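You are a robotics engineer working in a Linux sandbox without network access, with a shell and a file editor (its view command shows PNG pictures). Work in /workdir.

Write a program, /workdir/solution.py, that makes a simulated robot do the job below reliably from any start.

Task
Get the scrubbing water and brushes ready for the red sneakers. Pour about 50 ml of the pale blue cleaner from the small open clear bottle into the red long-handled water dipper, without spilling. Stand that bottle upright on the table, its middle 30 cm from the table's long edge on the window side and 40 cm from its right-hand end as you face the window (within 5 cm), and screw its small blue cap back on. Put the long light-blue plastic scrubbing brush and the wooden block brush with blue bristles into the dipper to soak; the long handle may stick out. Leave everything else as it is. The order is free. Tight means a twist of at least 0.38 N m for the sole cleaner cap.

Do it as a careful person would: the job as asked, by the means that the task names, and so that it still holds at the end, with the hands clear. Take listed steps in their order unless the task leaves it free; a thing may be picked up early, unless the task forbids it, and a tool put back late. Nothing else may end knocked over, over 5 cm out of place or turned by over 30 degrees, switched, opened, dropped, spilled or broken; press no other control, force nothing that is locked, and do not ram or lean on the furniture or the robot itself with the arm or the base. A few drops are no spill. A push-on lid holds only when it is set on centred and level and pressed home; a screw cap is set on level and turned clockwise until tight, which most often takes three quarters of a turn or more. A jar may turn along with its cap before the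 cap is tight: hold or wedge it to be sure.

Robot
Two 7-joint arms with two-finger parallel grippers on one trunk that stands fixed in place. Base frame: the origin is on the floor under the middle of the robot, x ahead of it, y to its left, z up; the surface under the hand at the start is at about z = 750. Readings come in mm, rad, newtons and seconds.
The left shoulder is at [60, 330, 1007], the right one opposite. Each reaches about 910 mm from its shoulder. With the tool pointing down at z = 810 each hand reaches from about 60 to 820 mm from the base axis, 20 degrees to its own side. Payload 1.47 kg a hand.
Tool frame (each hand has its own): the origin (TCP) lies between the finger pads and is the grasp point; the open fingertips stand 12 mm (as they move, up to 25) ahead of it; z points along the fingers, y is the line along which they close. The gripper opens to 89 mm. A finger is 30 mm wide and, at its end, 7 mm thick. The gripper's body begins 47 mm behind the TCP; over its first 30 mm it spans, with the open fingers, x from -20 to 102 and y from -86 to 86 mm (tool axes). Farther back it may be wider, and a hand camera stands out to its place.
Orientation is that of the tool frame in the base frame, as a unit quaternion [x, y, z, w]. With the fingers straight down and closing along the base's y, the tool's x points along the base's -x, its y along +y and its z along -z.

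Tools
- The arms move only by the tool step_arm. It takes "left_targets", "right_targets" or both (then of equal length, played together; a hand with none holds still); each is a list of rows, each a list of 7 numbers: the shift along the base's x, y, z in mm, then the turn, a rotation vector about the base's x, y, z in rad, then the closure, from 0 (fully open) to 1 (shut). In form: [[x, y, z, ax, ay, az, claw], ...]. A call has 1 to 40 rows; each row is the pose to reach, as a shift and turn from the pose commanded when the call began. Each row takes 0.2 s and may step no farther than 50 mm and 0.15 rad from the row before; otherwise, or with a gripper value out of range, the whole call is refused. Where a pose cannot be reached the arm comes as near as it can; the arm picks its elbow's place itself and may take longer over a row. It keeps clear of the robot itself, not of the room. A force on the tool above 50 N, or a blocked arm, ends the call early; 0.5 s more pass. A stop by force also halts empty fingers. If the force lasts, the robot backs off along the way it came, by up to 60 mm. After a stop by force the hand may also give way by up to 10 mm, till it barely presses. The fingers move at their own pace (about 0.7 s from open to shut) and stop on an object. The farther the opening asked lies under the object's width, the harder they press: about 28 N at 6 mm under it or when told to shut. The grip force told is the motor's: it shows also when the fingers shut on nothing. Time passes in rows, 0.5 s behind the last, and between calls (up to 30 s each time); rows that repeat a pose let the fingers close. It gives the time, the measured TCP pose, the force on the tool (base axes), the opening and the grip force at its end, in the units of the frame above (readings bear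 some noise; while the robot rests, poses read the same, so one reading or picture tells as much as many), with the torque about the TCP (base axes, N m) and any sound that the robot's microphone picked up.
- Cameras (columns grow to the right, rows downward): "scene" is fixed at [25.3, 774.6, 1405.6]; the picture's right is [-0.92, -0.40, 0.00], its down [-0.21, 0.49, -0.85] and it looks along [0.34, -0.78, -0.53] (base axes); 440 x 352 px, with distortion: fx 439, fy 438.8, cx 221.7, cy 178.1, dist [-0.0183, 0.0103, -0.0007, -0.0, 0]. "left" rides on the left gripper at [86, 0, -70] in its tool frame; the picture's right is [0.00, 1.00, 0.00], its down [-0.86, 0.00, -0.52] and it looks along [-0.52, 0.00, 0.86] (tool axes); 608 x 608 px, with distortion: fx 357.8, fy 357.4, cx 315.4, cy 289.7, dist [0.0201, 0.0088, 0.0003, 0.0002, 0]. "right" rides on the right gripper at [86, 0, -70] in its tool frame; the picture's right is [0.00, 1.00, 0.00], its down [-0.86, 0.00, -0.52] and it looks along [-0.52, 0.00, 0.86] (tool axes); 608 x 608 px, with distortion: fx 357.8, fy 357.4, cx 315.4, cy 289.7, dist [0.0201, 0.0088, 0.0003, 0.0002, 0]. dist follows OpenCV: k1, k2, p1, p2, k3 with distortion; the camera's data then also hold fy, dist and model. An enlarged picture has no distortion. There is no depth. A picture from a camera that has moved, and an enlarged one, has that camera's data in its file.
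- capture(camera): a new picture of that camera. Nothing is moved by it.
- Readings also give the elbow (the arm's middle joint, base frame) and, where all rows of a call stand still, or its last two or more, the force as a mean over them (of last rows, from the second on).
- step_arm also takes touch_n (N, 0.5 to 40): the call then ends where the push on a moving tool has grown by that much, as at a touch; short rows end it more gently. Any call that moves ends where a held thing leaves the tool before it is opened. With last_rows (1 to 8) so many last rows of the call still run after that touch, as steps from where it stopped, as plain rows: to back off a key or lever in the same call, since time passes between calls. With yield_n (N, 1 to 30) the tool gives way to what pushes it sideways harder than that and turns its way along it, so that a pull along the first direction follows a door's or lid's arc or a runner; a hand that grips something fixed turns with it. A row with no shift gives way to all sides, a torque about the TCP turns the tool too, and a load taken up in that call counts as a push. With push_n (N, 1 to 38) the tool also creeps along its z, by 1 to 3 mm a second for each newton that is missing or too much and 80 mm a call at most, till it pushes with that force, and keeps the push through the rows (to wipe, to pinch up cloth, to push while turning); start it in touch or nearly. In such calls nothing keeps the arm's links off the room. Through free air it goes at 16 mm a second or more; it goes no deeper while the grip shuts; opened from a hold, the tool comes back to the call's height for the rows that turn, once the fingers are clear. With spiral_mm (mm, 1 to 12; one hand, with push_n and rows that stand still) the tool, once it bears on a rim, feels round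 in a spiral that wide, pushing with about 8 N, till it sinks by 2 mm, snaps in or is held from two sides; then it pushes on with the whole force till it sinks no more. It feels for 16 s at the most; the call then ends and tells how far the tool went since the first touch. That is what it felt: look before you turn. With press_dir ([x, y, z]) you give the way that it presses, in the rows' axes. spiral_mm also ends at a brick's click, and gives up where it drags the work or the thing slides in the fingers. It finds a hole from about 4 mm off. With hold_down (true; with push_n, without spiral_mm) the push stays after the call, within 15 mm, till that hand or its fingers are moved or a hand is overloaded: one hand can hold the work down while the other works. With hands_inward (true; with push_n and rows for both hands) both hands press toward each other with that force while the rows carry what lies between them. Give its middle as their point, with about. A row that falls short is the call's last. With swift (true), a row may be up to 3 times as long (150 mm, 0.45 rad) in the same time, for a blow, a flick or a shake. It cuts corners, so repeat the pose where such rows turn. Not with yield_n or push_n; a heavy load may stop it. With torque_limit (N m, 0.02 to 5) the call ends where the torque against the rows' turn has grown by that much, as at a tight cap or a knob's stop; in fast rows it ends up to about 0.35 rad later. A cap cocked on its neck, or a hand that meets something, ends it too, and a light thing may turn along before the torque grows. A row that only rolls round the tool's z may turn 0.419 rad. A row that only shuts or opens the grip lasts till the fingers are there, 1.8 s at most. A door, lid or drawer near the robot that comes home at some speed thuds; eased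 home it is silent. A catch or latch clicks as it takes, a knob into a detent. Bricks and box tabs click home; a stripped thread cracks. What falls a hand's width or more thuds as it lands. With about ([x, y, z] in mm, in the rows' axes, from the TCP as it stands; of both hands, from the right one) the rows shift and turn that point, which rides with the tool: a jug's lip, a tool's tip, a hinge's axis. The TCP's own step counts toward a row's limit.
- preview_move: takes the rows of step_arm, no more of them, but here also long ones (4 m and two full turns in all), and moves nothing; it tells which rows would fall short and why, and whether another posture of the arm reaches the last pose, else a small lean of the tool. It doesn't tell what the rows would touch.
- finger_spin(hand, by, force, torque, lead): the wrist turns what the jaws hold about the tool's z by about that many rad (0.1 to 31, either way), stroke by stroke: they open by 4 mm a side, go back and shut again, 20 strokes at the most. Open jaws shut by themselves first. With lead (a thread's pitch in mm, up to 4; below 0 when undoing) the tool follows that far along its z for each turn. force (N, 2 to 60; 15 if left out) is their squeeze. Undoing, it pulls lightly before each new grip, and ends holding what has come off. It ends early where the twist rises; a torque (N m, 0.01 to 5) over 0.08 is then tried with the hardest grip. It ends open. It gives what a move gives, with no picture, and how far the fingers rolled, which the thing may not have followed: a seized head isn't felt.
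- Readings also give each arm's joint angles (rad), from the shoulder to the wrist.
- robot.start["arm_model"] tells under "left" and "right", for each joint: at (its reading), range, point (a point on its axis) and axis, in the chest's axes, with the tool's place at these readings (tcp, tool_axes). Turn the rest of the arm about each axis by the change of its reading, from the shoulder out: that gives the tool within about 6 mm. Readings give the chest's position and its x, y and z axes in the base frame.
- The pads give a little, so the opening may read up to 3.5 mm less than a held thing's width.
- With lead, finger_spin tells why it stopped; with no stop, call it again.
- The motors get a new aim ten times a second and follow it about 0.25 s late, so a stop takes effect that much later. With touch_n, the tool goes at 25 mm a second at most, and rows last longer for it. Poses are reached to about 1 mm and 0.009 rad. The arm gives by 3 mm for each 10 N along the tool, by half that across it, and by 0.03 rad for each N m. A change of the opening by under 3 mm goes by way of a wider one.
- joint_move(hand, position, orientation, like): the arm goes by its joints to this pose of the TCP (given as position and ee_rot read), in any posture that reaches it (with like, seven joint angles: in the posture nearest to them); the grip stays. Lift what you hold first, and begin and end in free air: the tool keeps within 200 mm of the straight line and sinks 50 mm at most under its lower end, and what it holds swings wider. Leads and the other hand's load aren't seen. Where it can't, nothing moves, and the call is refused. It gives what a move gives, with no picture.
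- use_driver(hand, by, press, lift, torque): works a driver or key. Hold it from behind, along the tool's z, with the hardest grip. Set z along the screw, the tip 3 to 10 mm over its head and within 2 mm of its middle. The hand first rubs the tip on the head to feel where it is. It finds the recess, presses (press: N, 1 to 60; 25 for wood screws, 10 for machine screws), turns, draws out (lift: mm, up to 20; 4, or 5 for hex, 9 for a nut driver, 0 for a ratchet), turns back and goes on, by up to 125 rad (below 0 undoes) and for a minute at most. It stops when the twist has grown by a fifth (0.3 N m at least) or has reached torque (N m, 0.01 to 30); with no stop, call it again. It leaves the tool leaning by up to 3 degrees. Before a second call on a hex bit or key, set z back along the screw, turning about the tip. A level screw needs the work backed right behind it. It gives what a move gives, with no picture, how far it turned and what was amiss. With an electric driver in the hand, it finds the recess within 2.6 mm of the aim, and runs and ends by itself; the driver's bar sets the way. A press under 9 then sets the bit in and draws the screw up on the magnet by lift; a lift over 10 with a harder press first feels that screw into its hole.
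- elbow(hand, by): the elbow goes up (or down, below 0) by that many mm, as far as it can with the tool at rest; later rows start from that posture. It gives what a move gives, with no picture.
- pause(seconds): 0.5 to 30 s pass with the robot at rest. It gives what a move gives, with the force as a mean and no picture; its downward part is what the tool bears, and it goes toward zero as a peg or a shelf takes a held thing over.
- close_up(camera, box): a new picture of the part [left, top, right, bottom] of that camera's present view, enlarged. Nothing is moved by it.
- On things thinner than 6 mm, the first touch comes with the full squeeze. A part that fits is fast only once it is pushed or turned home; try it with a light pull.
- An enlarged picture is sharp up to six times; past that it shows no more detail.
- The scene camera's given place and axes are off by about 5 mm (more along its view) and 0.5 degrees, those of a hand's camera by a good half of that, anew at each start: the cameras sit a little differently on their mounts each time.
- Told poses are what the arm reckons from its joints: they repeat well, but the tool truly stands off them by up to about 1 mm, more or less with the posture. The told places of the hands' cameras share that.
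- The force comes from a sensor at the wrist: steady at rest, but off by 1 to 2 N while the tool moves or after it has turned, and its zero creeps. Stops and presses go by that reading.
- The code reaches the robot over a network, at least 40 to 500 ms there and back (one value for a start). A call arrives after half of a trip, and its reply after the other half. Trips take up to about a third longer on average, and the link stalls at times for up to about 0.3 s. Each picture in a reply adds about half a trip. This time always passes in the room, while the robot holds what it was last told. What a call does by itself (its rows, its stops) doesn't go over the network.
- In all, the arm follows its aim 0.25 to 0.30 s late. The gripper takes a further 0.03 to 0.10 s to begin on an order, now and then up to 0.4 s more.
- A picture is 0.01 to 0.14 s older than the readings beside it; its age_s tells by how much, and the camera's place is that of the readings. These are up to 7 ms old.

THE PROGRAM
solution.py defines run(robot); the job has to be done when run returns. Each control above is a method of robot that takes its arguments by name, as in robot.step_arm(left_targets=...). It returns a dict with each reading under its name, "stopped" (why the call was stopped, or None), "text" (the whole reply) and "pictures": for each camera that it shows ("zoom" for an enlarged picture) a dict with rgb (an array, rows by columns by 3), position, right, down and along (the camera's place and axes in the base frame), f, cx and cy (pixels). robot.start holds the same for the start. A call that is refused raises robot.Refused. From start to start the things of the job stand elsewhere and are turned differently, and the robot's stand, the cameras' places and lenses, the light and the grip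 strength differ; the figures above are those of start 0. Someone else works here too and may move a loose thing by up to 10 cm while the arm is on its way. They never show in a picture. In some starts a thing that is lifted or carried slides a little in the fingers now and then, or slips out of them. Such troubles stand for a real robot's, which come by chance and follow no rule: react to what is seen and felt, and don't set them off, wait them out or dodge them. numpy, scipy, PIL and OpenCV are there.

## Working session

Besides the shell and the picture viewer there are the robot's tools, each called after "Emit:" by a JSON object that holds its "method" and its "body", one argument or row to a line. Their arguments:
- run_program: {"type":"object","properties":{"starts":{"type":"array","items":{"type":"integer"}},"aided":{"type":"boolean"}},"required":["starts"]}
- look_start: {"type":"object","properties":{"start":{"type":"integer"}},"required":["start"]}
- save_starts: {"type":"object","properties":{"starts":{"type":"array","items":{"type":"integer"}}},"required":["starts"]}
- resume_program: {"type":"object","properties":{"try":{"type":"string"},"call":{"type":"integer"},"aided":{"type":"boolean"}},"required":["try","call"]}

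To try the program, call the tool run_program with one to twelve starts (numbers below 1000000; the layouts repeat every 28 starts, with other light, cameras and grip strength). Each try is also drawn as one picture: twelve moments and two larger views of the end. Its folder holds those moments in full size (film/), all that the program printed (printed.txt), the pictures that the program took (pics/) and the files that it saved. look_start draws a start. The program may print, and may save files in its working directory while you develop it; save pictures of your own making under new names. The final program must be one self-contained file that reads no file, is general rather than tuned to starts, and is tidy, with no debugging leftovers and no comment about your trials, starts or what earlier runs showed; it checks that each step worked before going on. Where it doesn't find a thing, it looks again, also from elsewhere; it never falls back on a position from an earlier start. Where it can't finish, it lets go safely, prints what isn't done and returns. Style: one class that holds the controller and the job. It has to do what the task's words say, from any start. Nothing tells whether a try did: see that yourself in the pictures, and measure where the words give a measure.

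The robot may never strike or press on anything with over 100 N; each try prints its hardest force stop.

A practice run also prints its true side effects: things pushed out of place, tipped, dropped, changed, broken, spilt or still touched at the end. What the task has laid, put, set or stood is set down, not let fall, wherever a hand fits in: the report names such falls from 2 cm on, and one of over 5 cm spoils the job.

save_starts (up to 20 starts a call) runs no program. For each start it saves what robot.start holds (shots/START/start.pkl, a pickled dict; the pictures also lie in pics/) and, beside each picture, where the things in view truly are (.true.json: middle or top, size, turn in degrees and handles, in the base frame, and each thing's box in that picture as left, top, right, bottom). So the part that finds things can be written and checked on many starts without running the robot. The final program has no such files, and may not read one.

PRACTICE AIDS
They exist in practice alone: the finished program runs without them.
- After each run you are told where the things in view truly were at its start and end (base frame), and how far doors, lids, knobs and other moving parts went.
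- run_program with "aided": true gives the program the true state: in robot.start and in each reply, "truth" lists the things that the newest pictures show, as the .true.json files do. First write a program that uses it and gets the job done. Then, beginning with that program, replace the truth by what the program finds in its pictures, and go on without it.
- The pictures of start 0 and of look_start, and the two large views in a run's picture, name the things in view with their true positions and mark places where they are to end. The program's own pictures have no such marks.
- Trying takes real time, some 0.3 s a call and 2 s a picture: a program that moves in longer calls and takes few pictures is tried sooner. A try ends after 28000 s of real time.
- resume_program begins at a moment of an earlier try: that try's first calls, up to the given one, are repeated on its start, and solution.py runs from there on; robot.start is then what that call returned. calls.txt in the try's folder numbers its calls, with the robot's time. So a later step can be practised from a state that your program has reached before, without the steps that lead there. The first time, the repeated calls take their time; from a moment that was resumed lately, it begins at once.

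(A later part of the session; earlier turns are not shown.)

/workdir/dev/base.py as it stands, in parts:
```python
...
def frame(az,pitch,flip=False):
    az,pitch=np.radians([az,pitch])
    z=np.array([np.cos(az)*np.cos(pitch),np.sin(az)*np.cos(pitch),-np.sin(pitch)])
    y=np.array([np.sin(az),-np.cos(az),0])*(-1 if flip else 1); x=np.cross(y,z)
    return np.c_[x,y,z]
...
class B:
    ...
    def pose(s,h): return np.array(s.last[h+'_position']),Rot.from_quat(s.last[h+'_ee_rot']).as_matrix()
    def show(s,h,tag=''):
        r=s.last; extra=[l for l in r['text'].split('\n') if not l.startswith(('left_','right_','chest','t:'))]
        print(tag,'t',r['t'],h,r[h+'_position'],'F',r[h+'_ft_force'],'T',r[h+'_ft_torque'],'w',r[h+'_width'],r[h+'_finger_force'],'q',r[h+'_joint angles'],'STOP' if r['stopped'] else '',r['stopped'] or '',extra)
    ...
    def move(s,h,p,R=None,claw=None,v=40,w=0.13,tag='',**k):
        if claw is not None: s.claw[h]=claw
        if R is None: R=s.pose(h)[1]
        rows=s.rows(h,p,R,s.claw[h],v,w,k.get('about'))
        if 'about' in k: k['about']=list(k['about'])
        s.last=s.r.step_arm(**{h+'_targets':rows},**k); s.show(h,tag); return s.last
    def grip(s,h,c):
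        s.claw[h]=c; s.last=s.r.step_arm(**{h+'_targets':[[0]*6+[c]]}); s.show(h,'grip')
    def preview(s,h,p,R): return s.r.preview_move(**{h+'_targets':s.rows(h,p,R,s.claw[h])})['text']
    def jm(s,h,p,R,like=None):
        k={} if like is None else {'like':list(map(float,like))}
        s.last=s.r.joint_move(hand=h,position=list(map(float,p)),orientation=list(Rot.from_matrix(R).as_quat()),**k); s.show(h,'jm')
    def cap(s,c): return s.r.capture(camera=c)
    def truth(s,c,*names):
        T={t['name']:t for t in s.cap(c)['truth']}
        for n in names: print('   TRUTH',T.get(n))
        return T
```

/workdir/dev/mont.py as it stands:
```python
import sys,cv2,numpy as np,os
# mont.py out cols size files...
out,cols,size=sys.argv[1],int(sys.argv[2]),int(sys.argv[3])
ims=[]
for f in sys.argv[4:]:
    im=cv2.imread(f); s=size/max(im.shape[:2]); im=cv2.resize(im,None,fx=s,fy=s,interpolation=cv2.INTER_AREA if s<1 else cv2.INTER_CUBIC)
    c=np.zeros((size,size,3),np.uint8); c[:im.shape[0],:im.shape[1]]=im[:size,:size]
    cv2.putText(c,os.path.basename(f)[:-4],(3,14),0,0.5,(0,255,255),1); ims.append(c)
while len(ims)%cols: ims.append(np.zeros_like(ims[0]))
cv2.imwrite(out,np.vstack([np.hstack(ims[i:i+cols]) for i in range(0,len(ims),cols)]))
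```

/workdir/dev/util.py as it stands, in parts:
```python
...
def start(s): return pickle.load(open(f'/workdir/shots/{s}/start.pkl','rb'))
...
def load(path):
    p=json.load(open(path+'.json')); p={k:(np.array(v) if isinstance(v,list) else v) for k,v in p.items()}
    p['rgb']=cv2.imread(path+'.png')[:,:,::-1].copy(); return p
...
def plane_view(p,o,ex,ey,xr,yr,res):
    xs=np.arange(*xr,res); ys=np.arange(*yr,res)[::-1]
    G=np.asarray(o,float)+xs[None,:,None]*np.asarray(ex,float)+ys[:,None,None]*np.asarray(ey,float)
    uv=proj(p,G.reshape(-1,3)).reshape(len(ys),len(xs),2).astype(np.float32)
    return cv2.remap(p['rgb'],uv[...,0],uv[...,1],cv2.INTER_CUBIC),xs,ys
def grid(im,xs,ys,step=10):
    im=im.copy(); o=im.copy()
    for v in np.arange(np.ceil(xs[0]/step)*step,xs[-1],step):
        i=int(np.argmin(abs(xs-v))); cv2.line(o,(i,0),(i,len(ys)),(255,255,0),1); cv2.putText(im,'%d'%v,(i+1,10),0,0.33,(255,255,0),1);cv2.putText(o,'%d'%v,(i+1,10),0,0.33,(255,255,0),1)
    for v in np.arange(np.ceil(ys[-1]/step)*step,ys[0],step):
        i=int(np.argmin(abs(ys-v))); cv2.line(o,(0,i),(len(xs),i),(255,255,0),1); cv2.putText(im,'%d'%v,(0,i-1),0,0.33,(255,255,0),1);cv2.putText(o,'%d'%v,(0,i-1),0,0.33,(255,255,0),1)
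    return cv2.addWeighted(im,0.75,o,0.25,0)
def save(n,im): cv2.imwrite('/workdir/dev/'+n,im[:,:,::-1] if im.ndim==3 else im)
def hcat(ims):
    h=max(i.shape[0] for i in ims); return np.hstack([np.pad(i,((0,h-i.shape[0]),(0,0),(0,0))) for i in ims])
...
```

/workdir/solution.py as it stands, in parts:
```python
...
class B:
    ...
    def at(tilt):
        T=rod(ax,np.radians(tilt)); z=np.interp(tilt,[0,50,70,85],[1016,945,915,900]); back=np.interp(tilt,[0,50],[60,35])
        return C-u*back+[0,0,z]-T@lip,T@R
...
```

```bash
cd /workdir/runs/005_start0; grep -v dipper printed.txt | sed 's/\["right joints allow[^"]*"\]//' | cut -c1-190 | head -50; cd pics; ls *.png | tr '\n' ' '; python3 /workdir/dev/mont.py /workdir/dev/v.png 5 380 $(ls *.png | grep -v 000_ | sed -n '2p;4,21p')
```

```text
jm t 3.7 right [564.7, -167.0, 964.0] F [-0.5, -0.3, -0.2] T [0.09, -0.17, 0.09] w 88.7 0.1 q [-0.073, -0.08, 0.26, 2.464, 2.232, 0.637, -2.506]   []
 t 5.2 right [565.8, -166.0, 834.3] F [-0.7, -0.3, -0.1] T [0.08, -0.16, 0.09] w 88.7 0.1 q [-0.148, 0.304, 0.283, 2.449, 2.454, 0.855, -2.948]   
 t 7.7 right [636.2, -105.5, 800.2] F [-0.6, -0.3, 0.0] T [0.08, -0.15, 0.09] w 88.7 0.0 q [0.035, 0.574, 0.227, 2.115, 2.552, 0.761, -2.991]   
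empty t 10.4 right [636.0, -105.7, 800.2] F [-0.5, -0.4, 0.0] T [0.07, -0.15, 0.11] w 88.7 0.0 q [0.035, 0.574, 0.227, 2.117, 2.553, 0.759, -2.991]   []
grip t 12.3 right [636.0, -105.6, 800.3] F [-0.6, -0.3, 0.1] T [0.08, -0.13, 0.1] w 43.5 27.4 q [0.035, 0.574, 0.227, 2.117, 2.553, 0.761, -2.991]   
 t 13.7 right [637.6, -106.1, 819.7] F [-0.4, -0.4, -1.1] T [0.07, -0.14, 0.11] w 43.5 27.6 q [0.033, 0.525, 0.232, 2.124, 2.538, 0.728, -2.955]   
held t 16.4 right [637.1, -106.2, 819.9] F [-0.6, -0.5, -1.3] T [0.1, -0.17, 0.1] w 43.5 28.2 q [0.033, 0.524, 0.232, 2.128, 2.539, 0.73, -2.957]   []
 t 18.7 right [637.6, -106.2, 950.2] F [-0.4, -0.7, -1.3] T [0.09, -0.16, 0.14] w 43.5 27.7 q [0.031, 0.218, 0.278, 2.136, 2.354, 0.504, -2.62]   
   TRUTH {'name': 'sole cleaner bottle', 'centre': [638.0, -106.0, 957.0], 'size': [44.0, 44.0, 116.0], 'yaw': 134.0, 'tilt': 0, 'foot_top_z': [899.0, 1016.0]}
 t 22.5 right [414.2, -53.1, 949.3] F [0.2, -0.6, -1.3] T [0.13, -0.09, 0.09] w 43.5 28.2 q [-0.068, 0.047, 0.239, 2.393, 1.332, 1.304, -2.41]   
up t 25.2 right [414.2, -53.0, 949.2] F [-0.2, -0.5, -1.3] T [0.12, -0.11, 0.06] w 43.5 28.3 q [-0.068, 0.045, 0.239, 2.395, 1.332, 1.302, -2.41]   []
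tilt 50 t 28.4 right [419.1, -73.7, 912.5] F [0.0, 0.1, -1.1] T [0.04, -0.07, 0.05] w 43.5 27.9 q [0.04, -0.098, 0.442, 2.347, 0.51, 0.843, -1.599]   
tilt 60 t 30.5 right [418.7, -78.1, 907.4] F [-0.1, -0.1, -1.1] T [0.06, -0.08, 0.03] w 43.5 27.5 q [0.044, -0.082, 0.496, 2.323, 0.272, 0.845, -1.382]   
wait t 34.8 right [418.7, -78.3, 907.4] F [-0.3, -0.1, -1.2] T [0.08, -0.09, 0.04] w 43.5 27.4 q [0.044, -0.082, 0.496, 2.323, 0.272, 0.845, -1.382]   []
tilt 0 t 38.1 right [414.5, -53.2, 950.0] F [0.0, -0.7, -1.3] T [0.13, -0.09, 0.07] w 43.5 27.4 q [-0.038, 0.04, 0.209, 2.396, 1.332, 1.3, -2.4]   
up t 40.8 right [414.3, -53.2, 949.7] F [-0.3, -0.4, -1.2] T [0.11, -0.1, 0.04] w 43.5 28.2 q [-0.037, 0.04, 0.211, 2.396, 1.33, 1.299, -2.4]   []
   TRUTH {'name': 'sole cleaner bottle', 'centre': [414.0, -53.0, 957.0], 'size': [44.0, 44.0, 116.0], 'yaw': -167.0, 'tilt': 0, 'foot_top_z': [899.0, 1015.0]}
tilt 50 t 44.0 right [418.1, -74.3, 911.4] F [-0.7, -0.6, -1.4] T [0.15, -0.15, 0.0] w 43.5 27.2 q [0.07, -0.096, 0.412, 2.351, 0.51, 0.841, -1.604]   
tilt 68 t 47.4 right [419.1, -80.8, 905.1] F [-0.2, -0.2, -1.1] T [0.06, -0.07, 0.02] w 43.5 27.8 q [0.084, -0.051, 0.506, 2.285, 0.072, 0.883, -1.196]   
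wait t 51.6 right [419.5, -80.7, 904.9] F [-0.3, -0.2, -1.1] T [0.08, -0.1, 0.02] w 43.5 27.6 q [0.084, -0.049, 0.506, 2.283, 0.072, 0.881, -1.196]   []
tilt 0 t 55.2 right [414.8, -53.8, 950.4] F [-0.1, -0.5, -1.4] T [0.11, -0.1, 0.07] w 43.5 28.1 q [-0.014, 0.042, 0.185, 2.393, 1.33, 1.304, -2.405]   
up t 57.9 right [414.5, -53.7, 950.1] F [-0.1, -0.5, -1.2] T [0.11, -0.11, 0.06] w 43.5 27.7 q [-0.014, 0.042, 0.187, 2.393, 1.328, 1.302, -2.403]   []
   TRUTH {'name': 'sole cleaner bottle', 'centre': [415.0, -53.0, 957.0], 'size': [44.0, 44.0, 116.0], 'yaw': -166.0, 'tilt': 0, 'foot_top_z': [899.0, 1015.0]}
tilt 50 t 61.1 right [417.8, -72.9, 912.0] F [0.1, -0.4, -0.9] T [0.1, -0.07, 0.05] w 43.5 27.6 q [0.096, -0.099, 0.387, 2.356, 0.52, 0.834, -1.614]   
tilt 74 t 65.2 right [419.7, -82.8, 903.8] F [0.1, -0.4, -1.2] T [0.1, -0.02, 0.02] w 43.5 27.4 q [0.127, -0.007, 0.501, 2.234, -0.072, 0.951, -1.072]   
wait t 69.5 right [420.0, -82.7, 904.2] F [-0.1, -0.3, -0.9] T [0.08, -0.05, 0.02] w 43.5 27.9 q [0.127, -0.009, 0.501, 2.232, -0.07, 0.951, -1.072]   []
tilt 0 t 73.2 right [414.7, -52.9, 949.5] F [-0.1, -0.7, -1.2] T [0.13, -0.09, 0.07] w 43.5 27.9 q [0.016, 0.044, 0.157, 2.393, 1.333, 1.302, -2.407]   
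up t 75.9 right [414.7, -52.7, 950.3] F [-0.1, -0.8, -1.3] T [0.13, -0.1, 0.07] w 43.5 28.2 q [0.017, 0.04, 0.157, 2.393, 1.332, 1.302, -2.403]   []
   TRUTH {'name': 'sole cleaner bottle', 'centre': [415.0, -53.0, 958.0], 'size': [44.0, 44.0, 116.0], 'yaw': -166.0, 'tilt': 0, 'foot_top_z': [900.0, 1016.0]}
tilt 50 t 79.1 right [418.0, -73.7, 910.9] F [0.1, -0.3, -0.9] T [0.08, -0.06, 0.04] w 43.5 27.5 q [0.122, -0.096, 0.363, 2.356, 0.506, 0.831, -1.595]   
tilt 79 t 83.8 right [419.6, -82.1, 905.7] F [0.2, -0.2, -1.1] T [0.07, 0.0, 0.01] w 43.5 27.5 q [0.171, 0.019, 0.497, 2.197, -0.176, 1.007, -0.976]   
wait t 88.2 right [419.8, -82.6, 905.6] F [-0.1, -0.3, -0.8] T [0.09, -0.06, 0.02] w 43.5 28.1 q [0.171, 0.019, 0.497, 2.197, -0.176, 1.007, -0.977]   []
tilt 0 t 92.2 right [415.1, -53.8, 950.1] F [-0.3, -0.6, -1.0] T [0.1, -0.11, 0.03] w 43.5 27.8 q [0.035, 0.042, 0.136, 2.393, 1.33, 1.304, -2.402]   
up t 94.9 right [414.8, -53.6, 950.0] F [-0.3, -0.6, -1.1] T [0.11, -0.12, 0.02] w 43.5 27.7 q [0.037, 0.04, 0.136, 2.393, 1.33, 1.302, -2.4]   []
   TRUTH {'name': 'sole cleaner bottle', 'centre': [415.0, -53.0, 957.0], 'size': [44.0, 44.0, 116.0], 'yaw': -166.0, 'tilt': 0, 'foot_top_z': [899.0, 1015.0]}
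tilt 50 t 98.1 right [418.0, -73.4, 912.0] F [-0.2, -0.3, -0.7] T [0.09, -0.1, 0.04] w 43.5 27.8 q [0.141, -0.096, 0.344, 2.353, 0.503, 0.834, -1.592]   
tilt 83 t 103.5 right [419.7, -81.8, 905.2] F [-0.7, -0.3, -0.9] T [0.09, -0.15, 0.04] w 43.5 27.6 q [0.213, 0.054, 0.489, 2.159, -0.255, 1.065, -0.902]   
wait t 107.7 right [419.6, -82.0, 905.7] F [0.0, -0.4, -1.0] T [0.09, -0.04, 0.01] w 43.5 27.7 q [0.213, 0.052, 0.489, 2.159, -0.253, 1.066, -0.904]   []
tilt 0 t 111.8 right [414.5, -53.4, 950.3] F [-0.1, -1.0, -1.2] T [0.16, -0.09, 0.05] w 42.3 25.4 q [0.051, 0.042, 0.119, 2.395, 1.335, 1.309, -2.41]   
up t 114.5 right [414.3, -53.4, 950.2] F [-0.3, -0.8, -1.2] T [0.15, -0.1, 0.02] w 42.3 25.8 q [0.051, 0.042, 0.119, 2.395, 1.333, 1.307, -2.409]   []
   TRUTH {'name': 'sole cleaner bottle', 'centre': [415.0, -55.0, 956.0], 'size': [44.0, 44.0, 116.0], 'yaw': -158.0, 'tilt': 2, 'foot_top_z': [897.0, 1015.0]}
 t 119.0 right [654.5, -214.9, 949.6] F [-0.6, -0.5, -1.2] T [0.08, -0.19, 0.13] w 42.3 25.4 q [0.068, 0.166, 0.075, 2.192, 2.538, 0.496, -2.707]   
 t 121.2 right [655.2, -214.8, 810.1] F [-0.5, -0.6, -0.9] T [0.06, -0.15, 0.16] w 42.3 25.6 q [0.047, 0.499, 0.056, 2.194, 2.7, 0.794, -2.972]   
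 t 123.4 right [655.9, -215.1, 803.0] F [-0.1, 0.2, -0.1] T [0.01, 0.01, -0.02] w 42.3 26.1 q [0.051, 0.518, 0.051, 2.187, 2.702, 0.806, -2.976] STOP stopped in row 7 (right hand): the force
grip t 124.7 right [655.5, -215.2, 802.9] F [0.0, 0.0, -0.1] T [0.02, 0.0, -0.01] w 88.7 0.1 q [0.051, 0.518, 0.051, 2.189, 2.702, 0.808, -2.976]   
 t 126.4 right [569.0, -254.7, 834.5] F [0.2, 0.2, -0.4] T [0.02, -0.04, -0.03] w 88.7 0.0 q [-0.005, 0.236, 0.01, 2.538, 2.618, 0.897, -2.948]   
   TRUTH {'name': 'sole cleaner bottle', 'centre': [657.0, -215.0, 808.0], 'size': [44.0, 44.0, 116.0], 'yaw': 127.0, 'tilt': 0, 'foot_top_z': [750.0, 866.0]}
 t 128.5 right [570.1, -254.4, 984.7] F [0.6, -0.1, 0.3] T [0.01, 0.02, 0.03] w 88.7 0.1 q [0.037, -0.18, 0.04, 2.498, 2.375, 0.504, -2.567]   
000_left.png 000_right.png 000_scene.png 004_right.png 009_right.png 014_right.png 018_right.png 022_right.png 023_zoom.png 029_right.png 033_right.png 034_zoom.png 039_right.png 043_right.png 044_zoom.png 050_right.png 054_right.png 055_zoom.png 060_right.png 065_right.png 066_zoom.png 071_right.png 079_right.png 080_zoom.png 
```

View /workdir/dev/v.png

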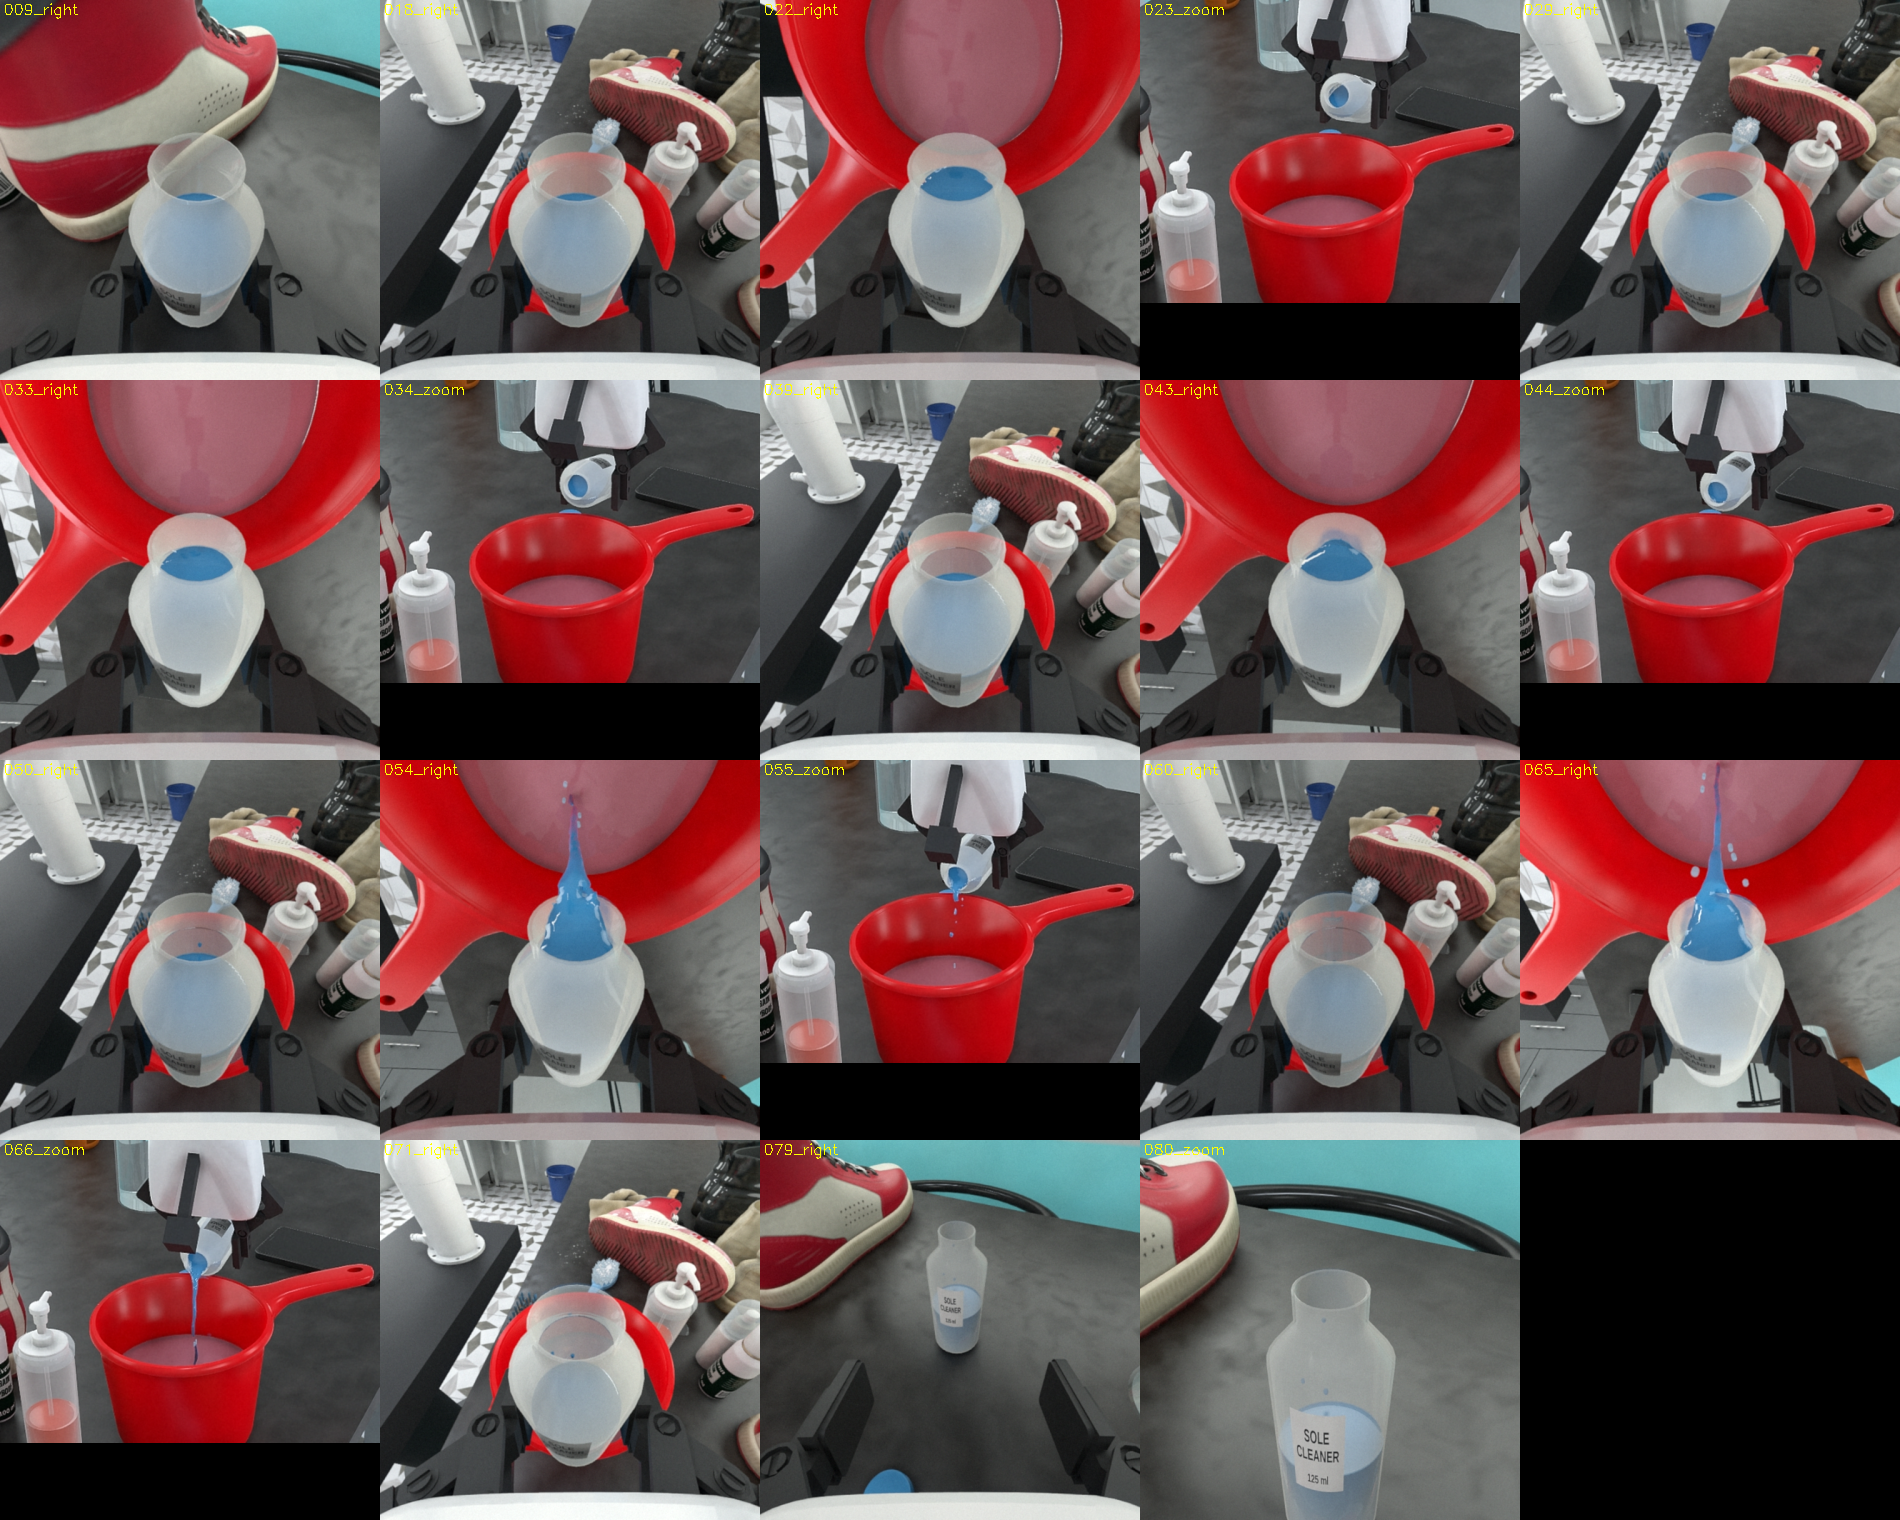

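```bash
cd /workdir/dev; cat > m1.py <<'E'
from util import *
from scipy.optimize import least_squares
R='/workdir/runs/005_start0/pics/'
ims=[]
for n,B in [('004_right',[637,-106,750.]),('079_right',[657,-215,750.]),('080_zoom',[657,-215,750.])]:
    B=np.array(B);p=load(R+n); d=B-p['position']; d[2]=0; d/=np.linalg.norm(d); ex=np.array([d[1],-d[0],0])
    ims.append(grid(*plane_view(p,B,ex,[0,0,1],(-35,35),(-35,135),0.25)))
p=load(R+'023_zoom'); B=np.array([404,20,750.]); d=B-p['position']; d[2]=0; d/=np.linalg.norm(d); ex=np.array([d[1],-d[0],0])
ims.append(grid(*plane_view(p,B,ex,[0,0,1],(-100,100),(-35,180),0.32)))
save('v.png',hcat(ims))
# volume model
def rin(z,w): return np.interp(z,[0,92,102,116],[22,22,12,12])-w
for w in (0.5,1,1.5):
    g=np.mgrid[-22:22:.5,-22:22:.5,2:116:.5].reshape(3,-1)+.25; g=g[:,np.hypot(g[0],g[1])<rin(g[2],w)]
    print(w,'vol at 74',(g[2]<74).sum()/8e3,'total',g.shape[1]/8e3)
    for head in (0,3,5):
        print('  head',head,[(t,round(((g[2]-116)*np.cos(np.radians(t))-(g[0]-12+w)*np.sin(np.radians(t))<head).sum()/8e3)) for t in (68,74,76,79,83,85,87,89)])
E
python3 m1.py; tail -12 ../runs/005_start0/calls.txt
```

```text
0.5 vol at 74 104.544 total 145.2755
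  head 0 [(68, 115), (74, 97), (76, 89), (79, 75), (83, 55), (85, 46), (87, 37), (89, 28)]
  head 3 [(68, 122), (74, 108), (76, 101), (79, 88), (83, 68), (85, 59), (87, 49), (89, 40)]
  head 5 [(68, 127), (74, 115), (76, 108), (79, 96), (83, 77), (85, 68), (87, 58), (89, 48)]
1 vol at 74 99.792 total 138.3485
  head 0 [(68, 111), (74, 95), (76, 87), (79, 73), (83, 55), (85, 45), (87, 36), (89, 28)]
  head 3 [(68, 118), (74, 105), (76, 98), (79, 86), (83, 67), (85, 58), (87, 48), (89, 39)]
  head 5 [(68, 122), (74, 111), (76, 106), (79, 94), (83, 76), (85, 66), (87, 57), (89, 48)]
1.5 vol at 74 95.112 total 131.5425
  head 0 [(68, 107), (74, 92), (76, 85), (79, 72), (83, 54), (85, 45), (87, 36), (89, 27)]
  head 3 [(68, 114), (74, 102), (76, 96), (79, 84), (83, 66), (85, 57), (87, 48), (89, 39)]
  head 5 [(68, 118), (74, 108), (76, 103), (79, 92), (83, 74), (85, 65), (87, 56), (89, 47)]
51 107.7 s pause
52 111.8 s step_arm
53 114.5 s pause
54 114.8 s capture
55 119.0 s step_arm
56 121.2 s step_arm
57 123.4 s step_arm
58 124.7 s step_arm
59 126.4 s step_arm
60 126.6 s capture
61 126.9 s close_up
62 128.5 s step_arm
```

View /workdir/dev/v.png

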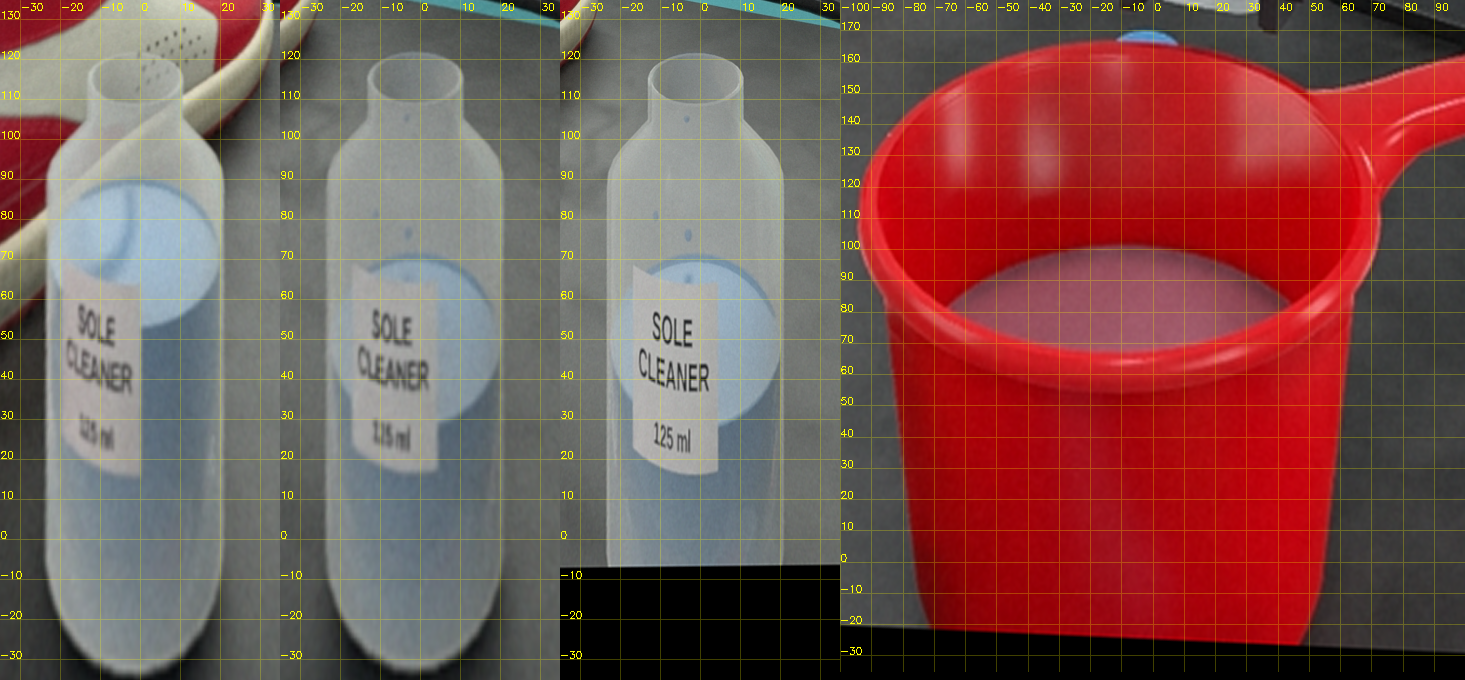

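```bash
cd /workdir/dev; cat > kin.py <<'E'
import numpy as np
from scipy.spatial.transform import Rotation as Rot
from base import frame
class Arm:
    def __init__(s,m):
        s.ax=np.array(m['axis']); s.ax/=np.linalg.norm(s.ax,axis=1)[:,None]; s.pt=np.array(m['point'])+[0,0,1007.]; s.at=np.array(m['at'])
        s.tcp=np.array(m['tcp'])+[0,0,1007.]; s.R=np.array(m['tool_axes']).T; s.lo,s.hi=np.array(m['range']).T
        s.K=np.array([np.cross(np.eye(3),a) for a in s.ax])
    def fk(s,q):
        q=np.atleast_2d(q); n=len(q); R=np.tile(np.eye(3),(n,1,1)); p=np.tile(s.pt[0],(n,1)); P=[];A=[]
        nxt=np.vstack([s.pt[1:],s.tcp])
        for j in range(7):
            P.append(p);A.append(R@s.ax[j]); t=(q[:,j]-s.at[j])[:,None,None]
            R=R@(np.eye(3)+np.sin(t)*s.K[j]+(1-np.cos(t))*(s.K[j]@s.K[j])); p=p+R@(nxt[j]-s.pt[j])
        return p,R,np.stack(P,1),np.stack(A,1)
    def ik(s,p,R,q,it=40,up=0.0):
        q=np.array(np.atleast_2d(q),float)
        for i in range(it):
            t,Rt,P,A=s.fk(q)
            e=np.c_[(p-t)/300,Rot.from_matrix(R@Rt.transpose(0,2,1)).as_rotvec()]
            J=np.concatenate([np.cross(A,t[:,None]-P)/300,A],2).transpose(0,2,1); JT=J.transpose(0,2,1)
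            Ji=JT@np.linalg.inv(J@JT+1e-3*np.eye(6))
            dq=(Ji@e[...,None])[...,0]
            if up and i<it-6:
                g=np.cross(A,P[:,3:4]-P)[:,:,2]/300*(np.arange(7)<3)*up
                dq+=g-(Ji@J@g[...,None])[...,0]
            q=np.clip(q+dq*np.minimum(1,0.4/abs(dq).max(1))[:,None],s.lo,s.hi)
        return q,np.linalg.norm(e,axis=1)
def hand(w):
    tip=np.interp(w,[0,30,60,89],[25,24,19.5,12]); k=np.interp(w,[0,89],[48,86]); S=[]
    for s in(-1,1):
        S+=[(x,s*(w/2+4),tip-z,5.5) for x in(-10,0,10) for z in(5,18,31)]
        S+=[(x,s*(w/2+11),tip-45,9) for x in(-7,7)]+[(0,s*(w/2+k+4)/2,tip-56,10),(0,s*(k-8),tip-68,9)]
    S+=[(0,y,-67,25) for y in(-28,0,28)]+[(0,y,-97,32) for y in(-19,19)]+[(0,y,-130,37) for y in(-10,10)]
    S+=[(0,0,-170,40),(0,0,-210,42),(0,0,-250,44),(-46,0,-90,18),(-46,0,-105,18),(91,0,-80,20),(60,0,-103,10)]
    return np.array(S,float)
E
cat > m3.py <<'E'
from kin import *; from util import *
m=start(0)['arm_model']; L=Arm(m['left']); Rr=Arm(m['right'])
print(Rr.fk([0.213, 0.052, 0.489, 2.159, -0.253, 1.066, -0.904])[0],[419.6, -82.0, 905.7])
print(Rr.fk([0.035, 0.574, 0.227, 2.117, 2.553, 0.759, -2.991])[0],[636.0, -105.7, 800.2])
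def gap(a,b): return (np.linalg.norm(a[:,None,:3]-b[None,:,:3],axis=2)-a[:,None,3]-b[None,:,3]).min()
def place(S,p,R): return np.c_[S[:,:3]@R.T+p,S[:,3]]
print('hand-hand')
for flip in (True,False):
  for pitch,h in ([(20,80),(25,72),(30,62),(35,52),(40,42),(45,32),(50,30)] if flip else [(0,66),(5,58),(10,50),(15,42),(20,34),(25,26)]):
    R=frame(0,pitch,flip); a=place(hand(43),np.array([0,0,h])-R[:,2]*8*[1,1,0],R)
    print(flip,pitch,h,'table %.0f'%(a[:,2]-a[:,3]).min(),[(y,round(gap(a,place(hand(38),[0,0,131],frame(y,90))))) for y in (0,20,40,60,90,120,150,180)])
rng=np.random.default_rng(0)
for off in [(0,0),(0,-50),(50,0)]:
  G=np.array([650+off[0],-210+off[1],750.]); C=np.array([404+off[0],20+off[1]])
  for pitch,h in [(30,62),(35,52),(40,42),(45,32)]:
    for az in (-15,-25,-35,-45,-55,-65,-75):
        R=frame(az,pitch,True); p=G+[0,0,h]-R[:,2]*8*[1,1,0]
        seeds=[[0.7,-0.9,0,1,j5,j6,j7] for j5,j6 in((0,.5),(1.5,.5),(-1.5,.5),(2.8,-.8),(-2.8,-.8),(1.5,-.5),(-1.5,-.5),(2.8,.5),(-2.8,.5)) for j7 in(-2.5,0,2.5)]
        q,e=L.ik(p,R,seeds,60,up=0.5); mg=np.minimum(q-L.lo,L.hi-q).min(1); ok=(e<3e-3)&(mg>.05)
        if ok.any():
            P=L.fk(q)[2]; i=np.argmax(np.where(ok,P[:,5,2],0)); print(off,pitch,az,q[i].round(2),'J6',P[i,5].round(),'dC %.0f'%np.linalg.norm(P[i,5,:2]-C),'elb',P[i,3].round())
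E
python3 m3.py
```

```text
[[419.49760629 -81.93453081 905.81355436]] [419.6, -82.0, 905.7]
[[ 635.58993215 -105.34114617  799.8520934 ]] [636.0, -105.7, 800.2]
hand-hand
True 20 80 table 2 [(0, 10), (20, 11), (40, 10), (60, 11), (90, 3), (120, 11), (150, 11), (180, 10)]
True 25 72 table 3 [(0, 16), (20, 15), (40, 16), (60, 12), (90, 1), (120, 12), (150, 17), (180, 16)]
True 30 62 table 3 [(0, 23), (20, 21), (40, 15), (60, 7), (90, -3), (120, 7), (150, 19), (180, 21)]
True 35 52 table 3 [(0, 26), (20, 17), (40, 10), (60, 2), (90, -3), (120, 2), (150, 13), (180, 22)]
True 40 42 table 4 [(0, 19), (20, 10), (40, 2), (60, -2), (90, -4), (120, -2), (150, 6), (180, 15)]
True 45 32 table 4 [(0, 12), (20, 3), (40, -5), (60, -11), (90, -10), (120, -11), (150, -1), (180, 8)]
True 50 30 table 5 [(0, 6), (20, -2), (40, -11), (60, -19), (90, -18), (120, -19), (150, -7), (180, -9)]
False 0 66 table 2 [(0, 26), (20, 26), (40, 26), (60, 23), (90, 8), (120, 23), (150, 26), (180, 14)]
False 5 58 table 2 [(0, 34), (20, 34), (40, 29), (60, 18), (90, 2), (120, 18), (150, 32), (180, 17)]
False 10 50 table 2 [(0, 34), (20, 31), (40, 21), (60, 11), (90, -2), (120, 11), (150, 26), (180, 21)]
False 15 42 table 3 [(0, 32), (20, 23), (40, 12), (60, 4), (90, -8), (120, 4), (150, 17), (180, 27)]
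False 20 34 table 4 [(0, 23), (20, 14), (40, 4), (60, -4), (90, -11), (120, -4), (150, 9), (180, 23)]
False 25 26 table 4 [(0, 13), (20, 5), (40, -3), (60, -11), (90, -12), (120, -11), (150, 1), (180, 13)]
```

```bash
cd /workdir/dev; sed -i 's/return p,R,np.stack/return p,R@s.R,np.stack/' kin.py; sed -i 's/seeds=\[\[0.7,-0.9,0,1,/seeds=[[0.7,0.9,0,1.3,/; s/\[(30,62),(35,52),(40,42),(45,32)\]:/[(25,74),(30,66),(35,56)]:/' m3.py; python3 m3.py | tail -n +17
```

```text
(0, 0) 25 -15 [ 1.01  1.01 -0.32  1.27 -1.74  0.38 -0.88] J6 [462. -99. 972.] dC 133 elb [ 220.  107. 1122.]
(0, 0) 25 -25 [ 0.87  0.97 -0.16  1.26 -2.16  0.29 -0.69] J6 [484. -79. 982.] dC 127 elb [ 242.  129. 1129.]
(0, 0) 25 -35 [ 0.7   0.97  0.04  1.23 -2.61  0.23 -0.5 ] J6 [505. -64. 989.] dC 131 elb [ 266.  153. 1128.]
(0, 0) 25 -45 [ 0.76  0.99 -0.01  1.18  2.93  0.17  0.2 ] J6 [498. -80. 996.] dC 137 elb [ 259.  142. 1125.]
(0, 0) 25 -55 [ 0.75  0.96 -0.02  1.26  2.38  0.29  0.66] J6 [494. -69. 983.] dC 126 elb [ 258.  146. 1131.]
(0, 0) 25 -65 [ 0.19  1.52  1.36  0.78  2.23 -0.37 -0.52] J6 [598. -10. 988.] dC 197 elb [ 338.  225. 1012.]
(0, 0) 25 -75 [0.52 1.01 0.2  1.25 1.66 0.52 0.97] J6 [534. -21. 967.] dC 136 elb [ 294.  185. 1120.]
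(0, 0) 30 -15 [ 0.89  1.   -0.15  1.25 -1.65  0.39 -1.08] J6 [472. -93. 970.] dC 132 elb [ 239.  122. 1122.]
(0, 0) 30 -25 [ 1.24  1.32 -1.08  1.   -1.84 -0.28 -0.25] J6 [ 491. -116. 1003.] dC 161 elb [ 198.   71. 1055.]
(0, 0) 30 -35 [ 1.05  1.14 -0.43  0.98  2.97 -0.06  0.63] J6 [ 469. -138.  993.] dC 171 elb [ 221.   92. 1086.]
(0, 0) 30 -45 [0.76 1.05 0.03 1.06 2.77 0.01 0.34] J6 [ 501.  -97. 1001.] dC 153 elb [ 263.  137. 1108.]
(0, 0) 30 -55 [0.63 1.02 0.23 1.17 2.13 0.1  0.74] J6 [498. -82. 988.] dC 138 elb [ 277.  158. 1118.]
(0, 0) 30 -65 [ 0.74  0.98 -0.04  1.27  1.87  0.4   1.05] J6 [505. -55. 972.] dC 126 elb [ 263.  148. 1126.]
(0, 0) 30 -75 [0.61 1.01 0.08 1.23 1.58 0.52 1.13] J6 [531. -30. 968.] dC 136 elb [ 284.  169. 1119.]
(0, 0) 35 -15 [ 0.78  1.01  0.01  1.23 -1.56  0.43 -1.28] J6 [480. -89. 966.] dC 133 elb [ 257.  136. 1118.]
(0, 0) 35 -25 [ 0.71  1.01  0.02  1.23 -1.74  0.25 -1.25] J6 [504. -62. 967.] dC 130 elb [ 268.  149. 1119.]
(0, 0) 35 -35 [ 0.94  1.19 -0.48  0.84 -2.47 -0.24 -0.22] J6 [ 523. -102. 1008.] dC 170 elb [ 251.  111. 1071.]
(0, 0) 35 -45 [ 0.67  1.17  0.06  0.82 -2.95 -0.21 -0.29] J6 [ 547.  -77. 1007.] dC 173 elb [ 285.  147. 1074.]
(0, 0) 35 -55 [ 0.44  1.32  0.79  0.7   2.42 -0.36 -0.08] J6 [ 560.  -71. 1010.] dC 181 elb [ 310.  173. 1044.]
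(0, 0) 35 -65 [0.73 1.01 0.   1.24 1.63 0.33 1.26] J6 [502. -64. 967.] dC 129 elb [ 266.  147. 1120.]
(0, 0) 35 -75 [ 0.67  1.03 -0.01  1.2   1.47  0.52  1.29] J6 [529. -39. 965.] dC 138 elb [ 278.  157. 1113.]
(0, -50) 25 -15 [ 0.92  1.13 -0.11  1.04 -1.62  0.49 -1.12] J6 [ 458. -138.  958.] dC 120 elb [ 238.  105. 1085.]
(0, -50) 25 -25 [ 0.77  1.1   0.06  1.08 -1.97  0.39 -1.03] J6 [ 483. -110.  964.] dC 113 elb [ 262.  129. 1094.]
(0, -50) 25 -35 [ 0.94  1.58 -1.29  0.18 -2.21 -0.41  0.41] J6 [ 468. -169.  992.] dC 153 elb [273. 123. 990.]
(0, -50) 25 -45 [ 0.83  1.19 -0.06  0.81  2.99 -0.01  0.21] J6 [ 498. -130.  996.] dC 137 elb [ 258.  116. 1067.]
(0, -50) 25 -55 [ 0.63  1.58  1.31  0.17  2.19 -0.41 -0.41] J6 [559. -78. 992.] dC 162 elb [266. 116. 991.]
(0, -50) 25 -65 [ 0.8   1.1  -0.06  1.08  1.97  0.39  1.03] J6 [500. -93. 964.] dC 115 elb [ 261.  128. 1094.]
(0, -50) 25 -75 [0.59 1.14 0.24 1.04 1.52 0.44 1.12] J6 [528. -68. 958.] dC 129 elb [ 292.  161. 1084.]
(0, -50) 30 -15 [ 0.84  1.14  0.03  1.01 -1.55  0.52 -1.3 ] J6 [ 466. -135.  957.] dC 122 elb [ 252.  115. 1081.]
(0, -50) 30 -25 [ 0.78  1.12  0.01  1.05 -1.71  0.31 -1.25] J6 [ 491. -106.  960.] dC 116 elb [ 262.  127. 1088.]
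(0, -50) 30 -35 [ 0.76  1.15 -0.07  0.98 -1.86  0.08 -1.17] J6 [522. -85. 965.] dC 130 elb [ 271.  133. 1080.]
(0, -50) 30 -45 [ 0.58  1.22  0.2   0.89 -2.05 -0.02 -1.32] J6 [553. -59. 956.] dC 152 elb [ 299.  160. 1060.]
(0, -50) 30 -55 [0.82 1.15 0.04 0.98 1.87 0.09 1.18] J6 [ 474. -132.  965.] dC 124 elb [ 255.  117. 1080.]
(0, -50) 30 -65 [ 0.79  1.12 -0.01  1.05  1.71  0.31  1.25] J6 [ 496. -102.  960.] dC 117 elb [ 263.  128. 1088.]
(0, -50) 30 -75 [ 0.73  1.14 -0.03  1.01  1.55  0.52  1.3 ] J6 [525. -76. 957.] dC 129 elb [ 275.  138. 1081.]
(0, -50) 35 -15 [ 0.85  1.17 -0.01  0.97 -1.31  0.48 -1.49] J6 [ 472. -134.  953.] dC 124 elb [ 252.  112. 1073.]
(0, -50) 35 -25 [ 0.79  1.14 -0.01  1.03 -1.42  0.28 -1.51] J6 [ 495. -104.  951.] dC 118 elb [ 264.  126. 1081.]
(0, -50) 35 -35 [ 0.73  1.16 -0.01  1.02 -1.46  0.09 -1.61] J6 [521. -77. 945.] dC 126 elb [ 276.  138. 1076.]
(0, -50) 35 -45 [ 0.84  1.18  0.09  1.09  0.95 -0.15  2.18] J6 [ 441. -139.  912.] dC 115 elb [ 250.  110. 1070.]
(0, -50) 35 -55 [0.84 1.16 0.01 1.02 1.46 0.09 1.61] J6 [ 467. -131.  945.] dC 119 elb [ 252.  113. 1076.]
(0, -50) 35 -65 [ 0.79  1.14 -0.    1.03  1.43  0.29  1.51] J6 [ 494. -105.  951.] dC 118 elb [ 264.  126. 1081.]
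(0, -50) 35 -75 [0.72 1.17 0.   0.97 1.32 0.48 1.48] J6 [524. -82. 953.] dC 130 elb [ 277.  138. 1073.]
(50, 0) 25 -15 [ 0.86  1.13 -0.21  1.04 -1.65  0.36 -1.08] J6 [509. -90. 961.] dC 123 elb [ 257.  120. 1085.]
(50, 0) 25 -25 [ 0.75  1.12 -0.11  1.01 -2.01  0.22 -0.92] J6 [534. -66. 970.] dC 117 elb [ 274.  139. 1087.]
(50, 0) 25 -35 [ 0.75  1.59 -1.69  0.08 -1.58 -0.43  0.14] J6 [ 531. -104.  997.] dC 146 elb [ 310.  168. 1008.]
(50, 0) 25 -45 [ 0.66  1.59  1.7   0.08  1.55 -0.43 -0.12] J6 [566. -63. 997.] dC 139 elb [ 260.  110. 1009.]
(50, 0) 25 -55 [0.68 1.12 0.07 1.02 2.04 0.23 0.93] J6 [529. -72. 970.] dC 118 elb [ 281.  148. 1087.]
(50, 0) 25 -65 [0.54 1.13 0.22 1.04 1.65 0.35 1.07] J6 [548. -43. 961.] dC 114 elb [ 300.  172. 1085.]
(50, 0) 25 -75 [0.58 1.17 0.03 0.97 1.57 0.62 1.19] J6 [575. -17. 954.] dC 126 elb [ 302.  170. 1072.]
(50, 0) 30 -15 [ 0.75  1.14 -0.02  1.02 -1.57  0.4  -1.3 ] J6 [516. -85. 957.] dC 122 elb [ 272.  134. 1082.]
(50, 0) 30 -25 [ 0.66  1.14  0.04  1.01 -1.79  0.23 -1.26] J6 [541. -56. 960.] dC 116 elb [ 287.  152. 1082.]
(50, 0) 30 -35 [ 0.57  1.19  0.11  0.93 -1.96  0.05 -1.27] J6 [570. -30. 959.] dC 127 elb [ 303.  169. 1068.]
(50, 0) 30 -45 [ 0.84  1.19 -0.12  0.93  1.97  0.05  1.28] J6 [ 500. -113.  958.] dC 141 elb [ 259.  117. 1068.]
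(50, 0) 30 -55 [ 0.75  1.14 -0.04  1.01  1.8   0.22  1.26] J6 [521. -80. 960.] dC 121 elb [ 273.  136. 1082.]
(50, 0) 30 -65 [0.65 1.14 0.02 1.02 1.58 0.39 1.29] J6 [545. -50. 957.] dC 115 elb [ 288.  154. 1082.]
(50, 0) 30 -75 [ 0.62  1.19 -0.03  0.93  1.45  0.62  1.34] J6 [574. -25. 954.] dC 128 elb [ 299.  162. 1067.]
(50, 0) 35 -15 [ 0.74  1.17 -0.01  0.99 -1.35  0.38 -1.51] J6 [520. -83. 951.] dC 123 elb [ 275.  136. 1074.]
(50, 0) 35 -25 [ 0.68  1.16 -0.01  1.01 -1.42  0.19 -1.58] J6 [543. -53. 947.] dC 115 elb [ 286.  149. 1076.]
(50, 0) 35 -35 [ 0.64  1.19 -0.06  1.   -1.28 -0.03 -1.8 ] J6 [563. -24. 933.] dC 118 elb [ 295.  158. 1068.]
(50, 0) 35 -45 [ 0.76  1.19  0.07  1.    1.27 -0.04  1.82] J6 [ 493. -107.  932.] dC 133 elb [ 269.  127. 1068.]
(50, 0) 35 -55 [0.73 1.16 0.01 1.01 1.43 0.18 1.58] J6 [518. -83. 947.] dC 121 elb [ 276.  137. 1076.]
(50, 0) 35 -65 [0.67 1.16 0.01 0.99 1.36 0.38 1.52] J6 [544. -55. 951.] dC 117 elb [ 287.  150. 1075.]
(50, 0) 35 -75 [0.61 1.22 0.01 0.88 1.24 0.58 1.51] J6 [573. -31. 952.] dC 130 elb [ 300.  162. 1059.]
```

```bash
cd /workdir && cat dev/base.py > solution.py; cat >> solution.py <<'E'
def run(robot):
    b=B(robot)
    Bp=np.array([657,-215,750.]); Cp=np.array([520,-230,750.])
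    R=frame(-25,90)
    b.jm('right',Cp+[0,0,280],R,[0.2,0,0,1.9,0,1.3,0.6])
    b.move('right',Cp+[0,0,80],R,claw=0.35)
    b.cap('right')
    b.move('right',Cp+[0,0,26.5],R,v=10)
    b.grip('right',1)
    b.move('right',Cp+[0,0,220],R)
    b.truth('right','sole cleaner cap')
    L=frame(-25,27,True); g=Bp+[0,0,74]-L[:,2]*8*[1,1,0]
    b.jm('left',g-L[:,2]*80+[0,0,170],L,[0.87,0.7,-0.16,1.5,-2.0,0.3,-0.8])
    b.move('left',g-L[:,2]*80,L)
    b.cap('left')
    b.move('left',g,L,v=12)
    b.move('left',g,L,v=12)
    b.grip('left',1)
    T=b.truth('left','sole cleaner bottle'); Bp[:2]=T['sole cleaner bottle']['centre'][:2]
    R=frame(20,90)
    b.move('right',Bp+[0,0,200],R)
    print(b.preview('right',Bp+[0,0,128],R))
    b.move('right',Bp+[0,0,162],R,v=10)
    b.cap('right'); b.cap('left')
    b.move('right',Bp+[0,0,146],R,v=5)
    b.move('right',Bp+[0,0,126],R,v=1.5,touch_n=3)
    b.truth('left','sole cleaner cap'); b.cap('scene')
    for k in range(6):
        rows=[[0,0,0,0,0,-np.radians(90)*(i+1)/20,1] for i in range(20)]
        print(robot.preview_move(right_targets=rows)['text'])
        b.last=r=robot.step_arm(right_targets=rows,push_n=4,torque_limit=0.4); b.show('right','turn'); b.show('left')
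        b.truth('left','sole cleaner cap','sole cleaner bottle')
        if r['stopped']: break
        b.grip('right',0.55)
        b.move('right',b.pose('right')[0],R,w=0.3)
        b.grip('right',1)
    b.last=robot.pause(seconds=1); b.show('right')
    b.grip('right',0.4)
    b.move('right',Bp+[0,0,250])
    b.truth('left','sole cleaner cap','sole cleaner bottle')
E
sed -i "s/if not l.startswith(('left_','right_','chest','t:'))/if not l.startswith(('left_','right_','chest','t:','left joints','right joints','stopped'))/" dev/base.py solution.py
```

```text
(no output)
```

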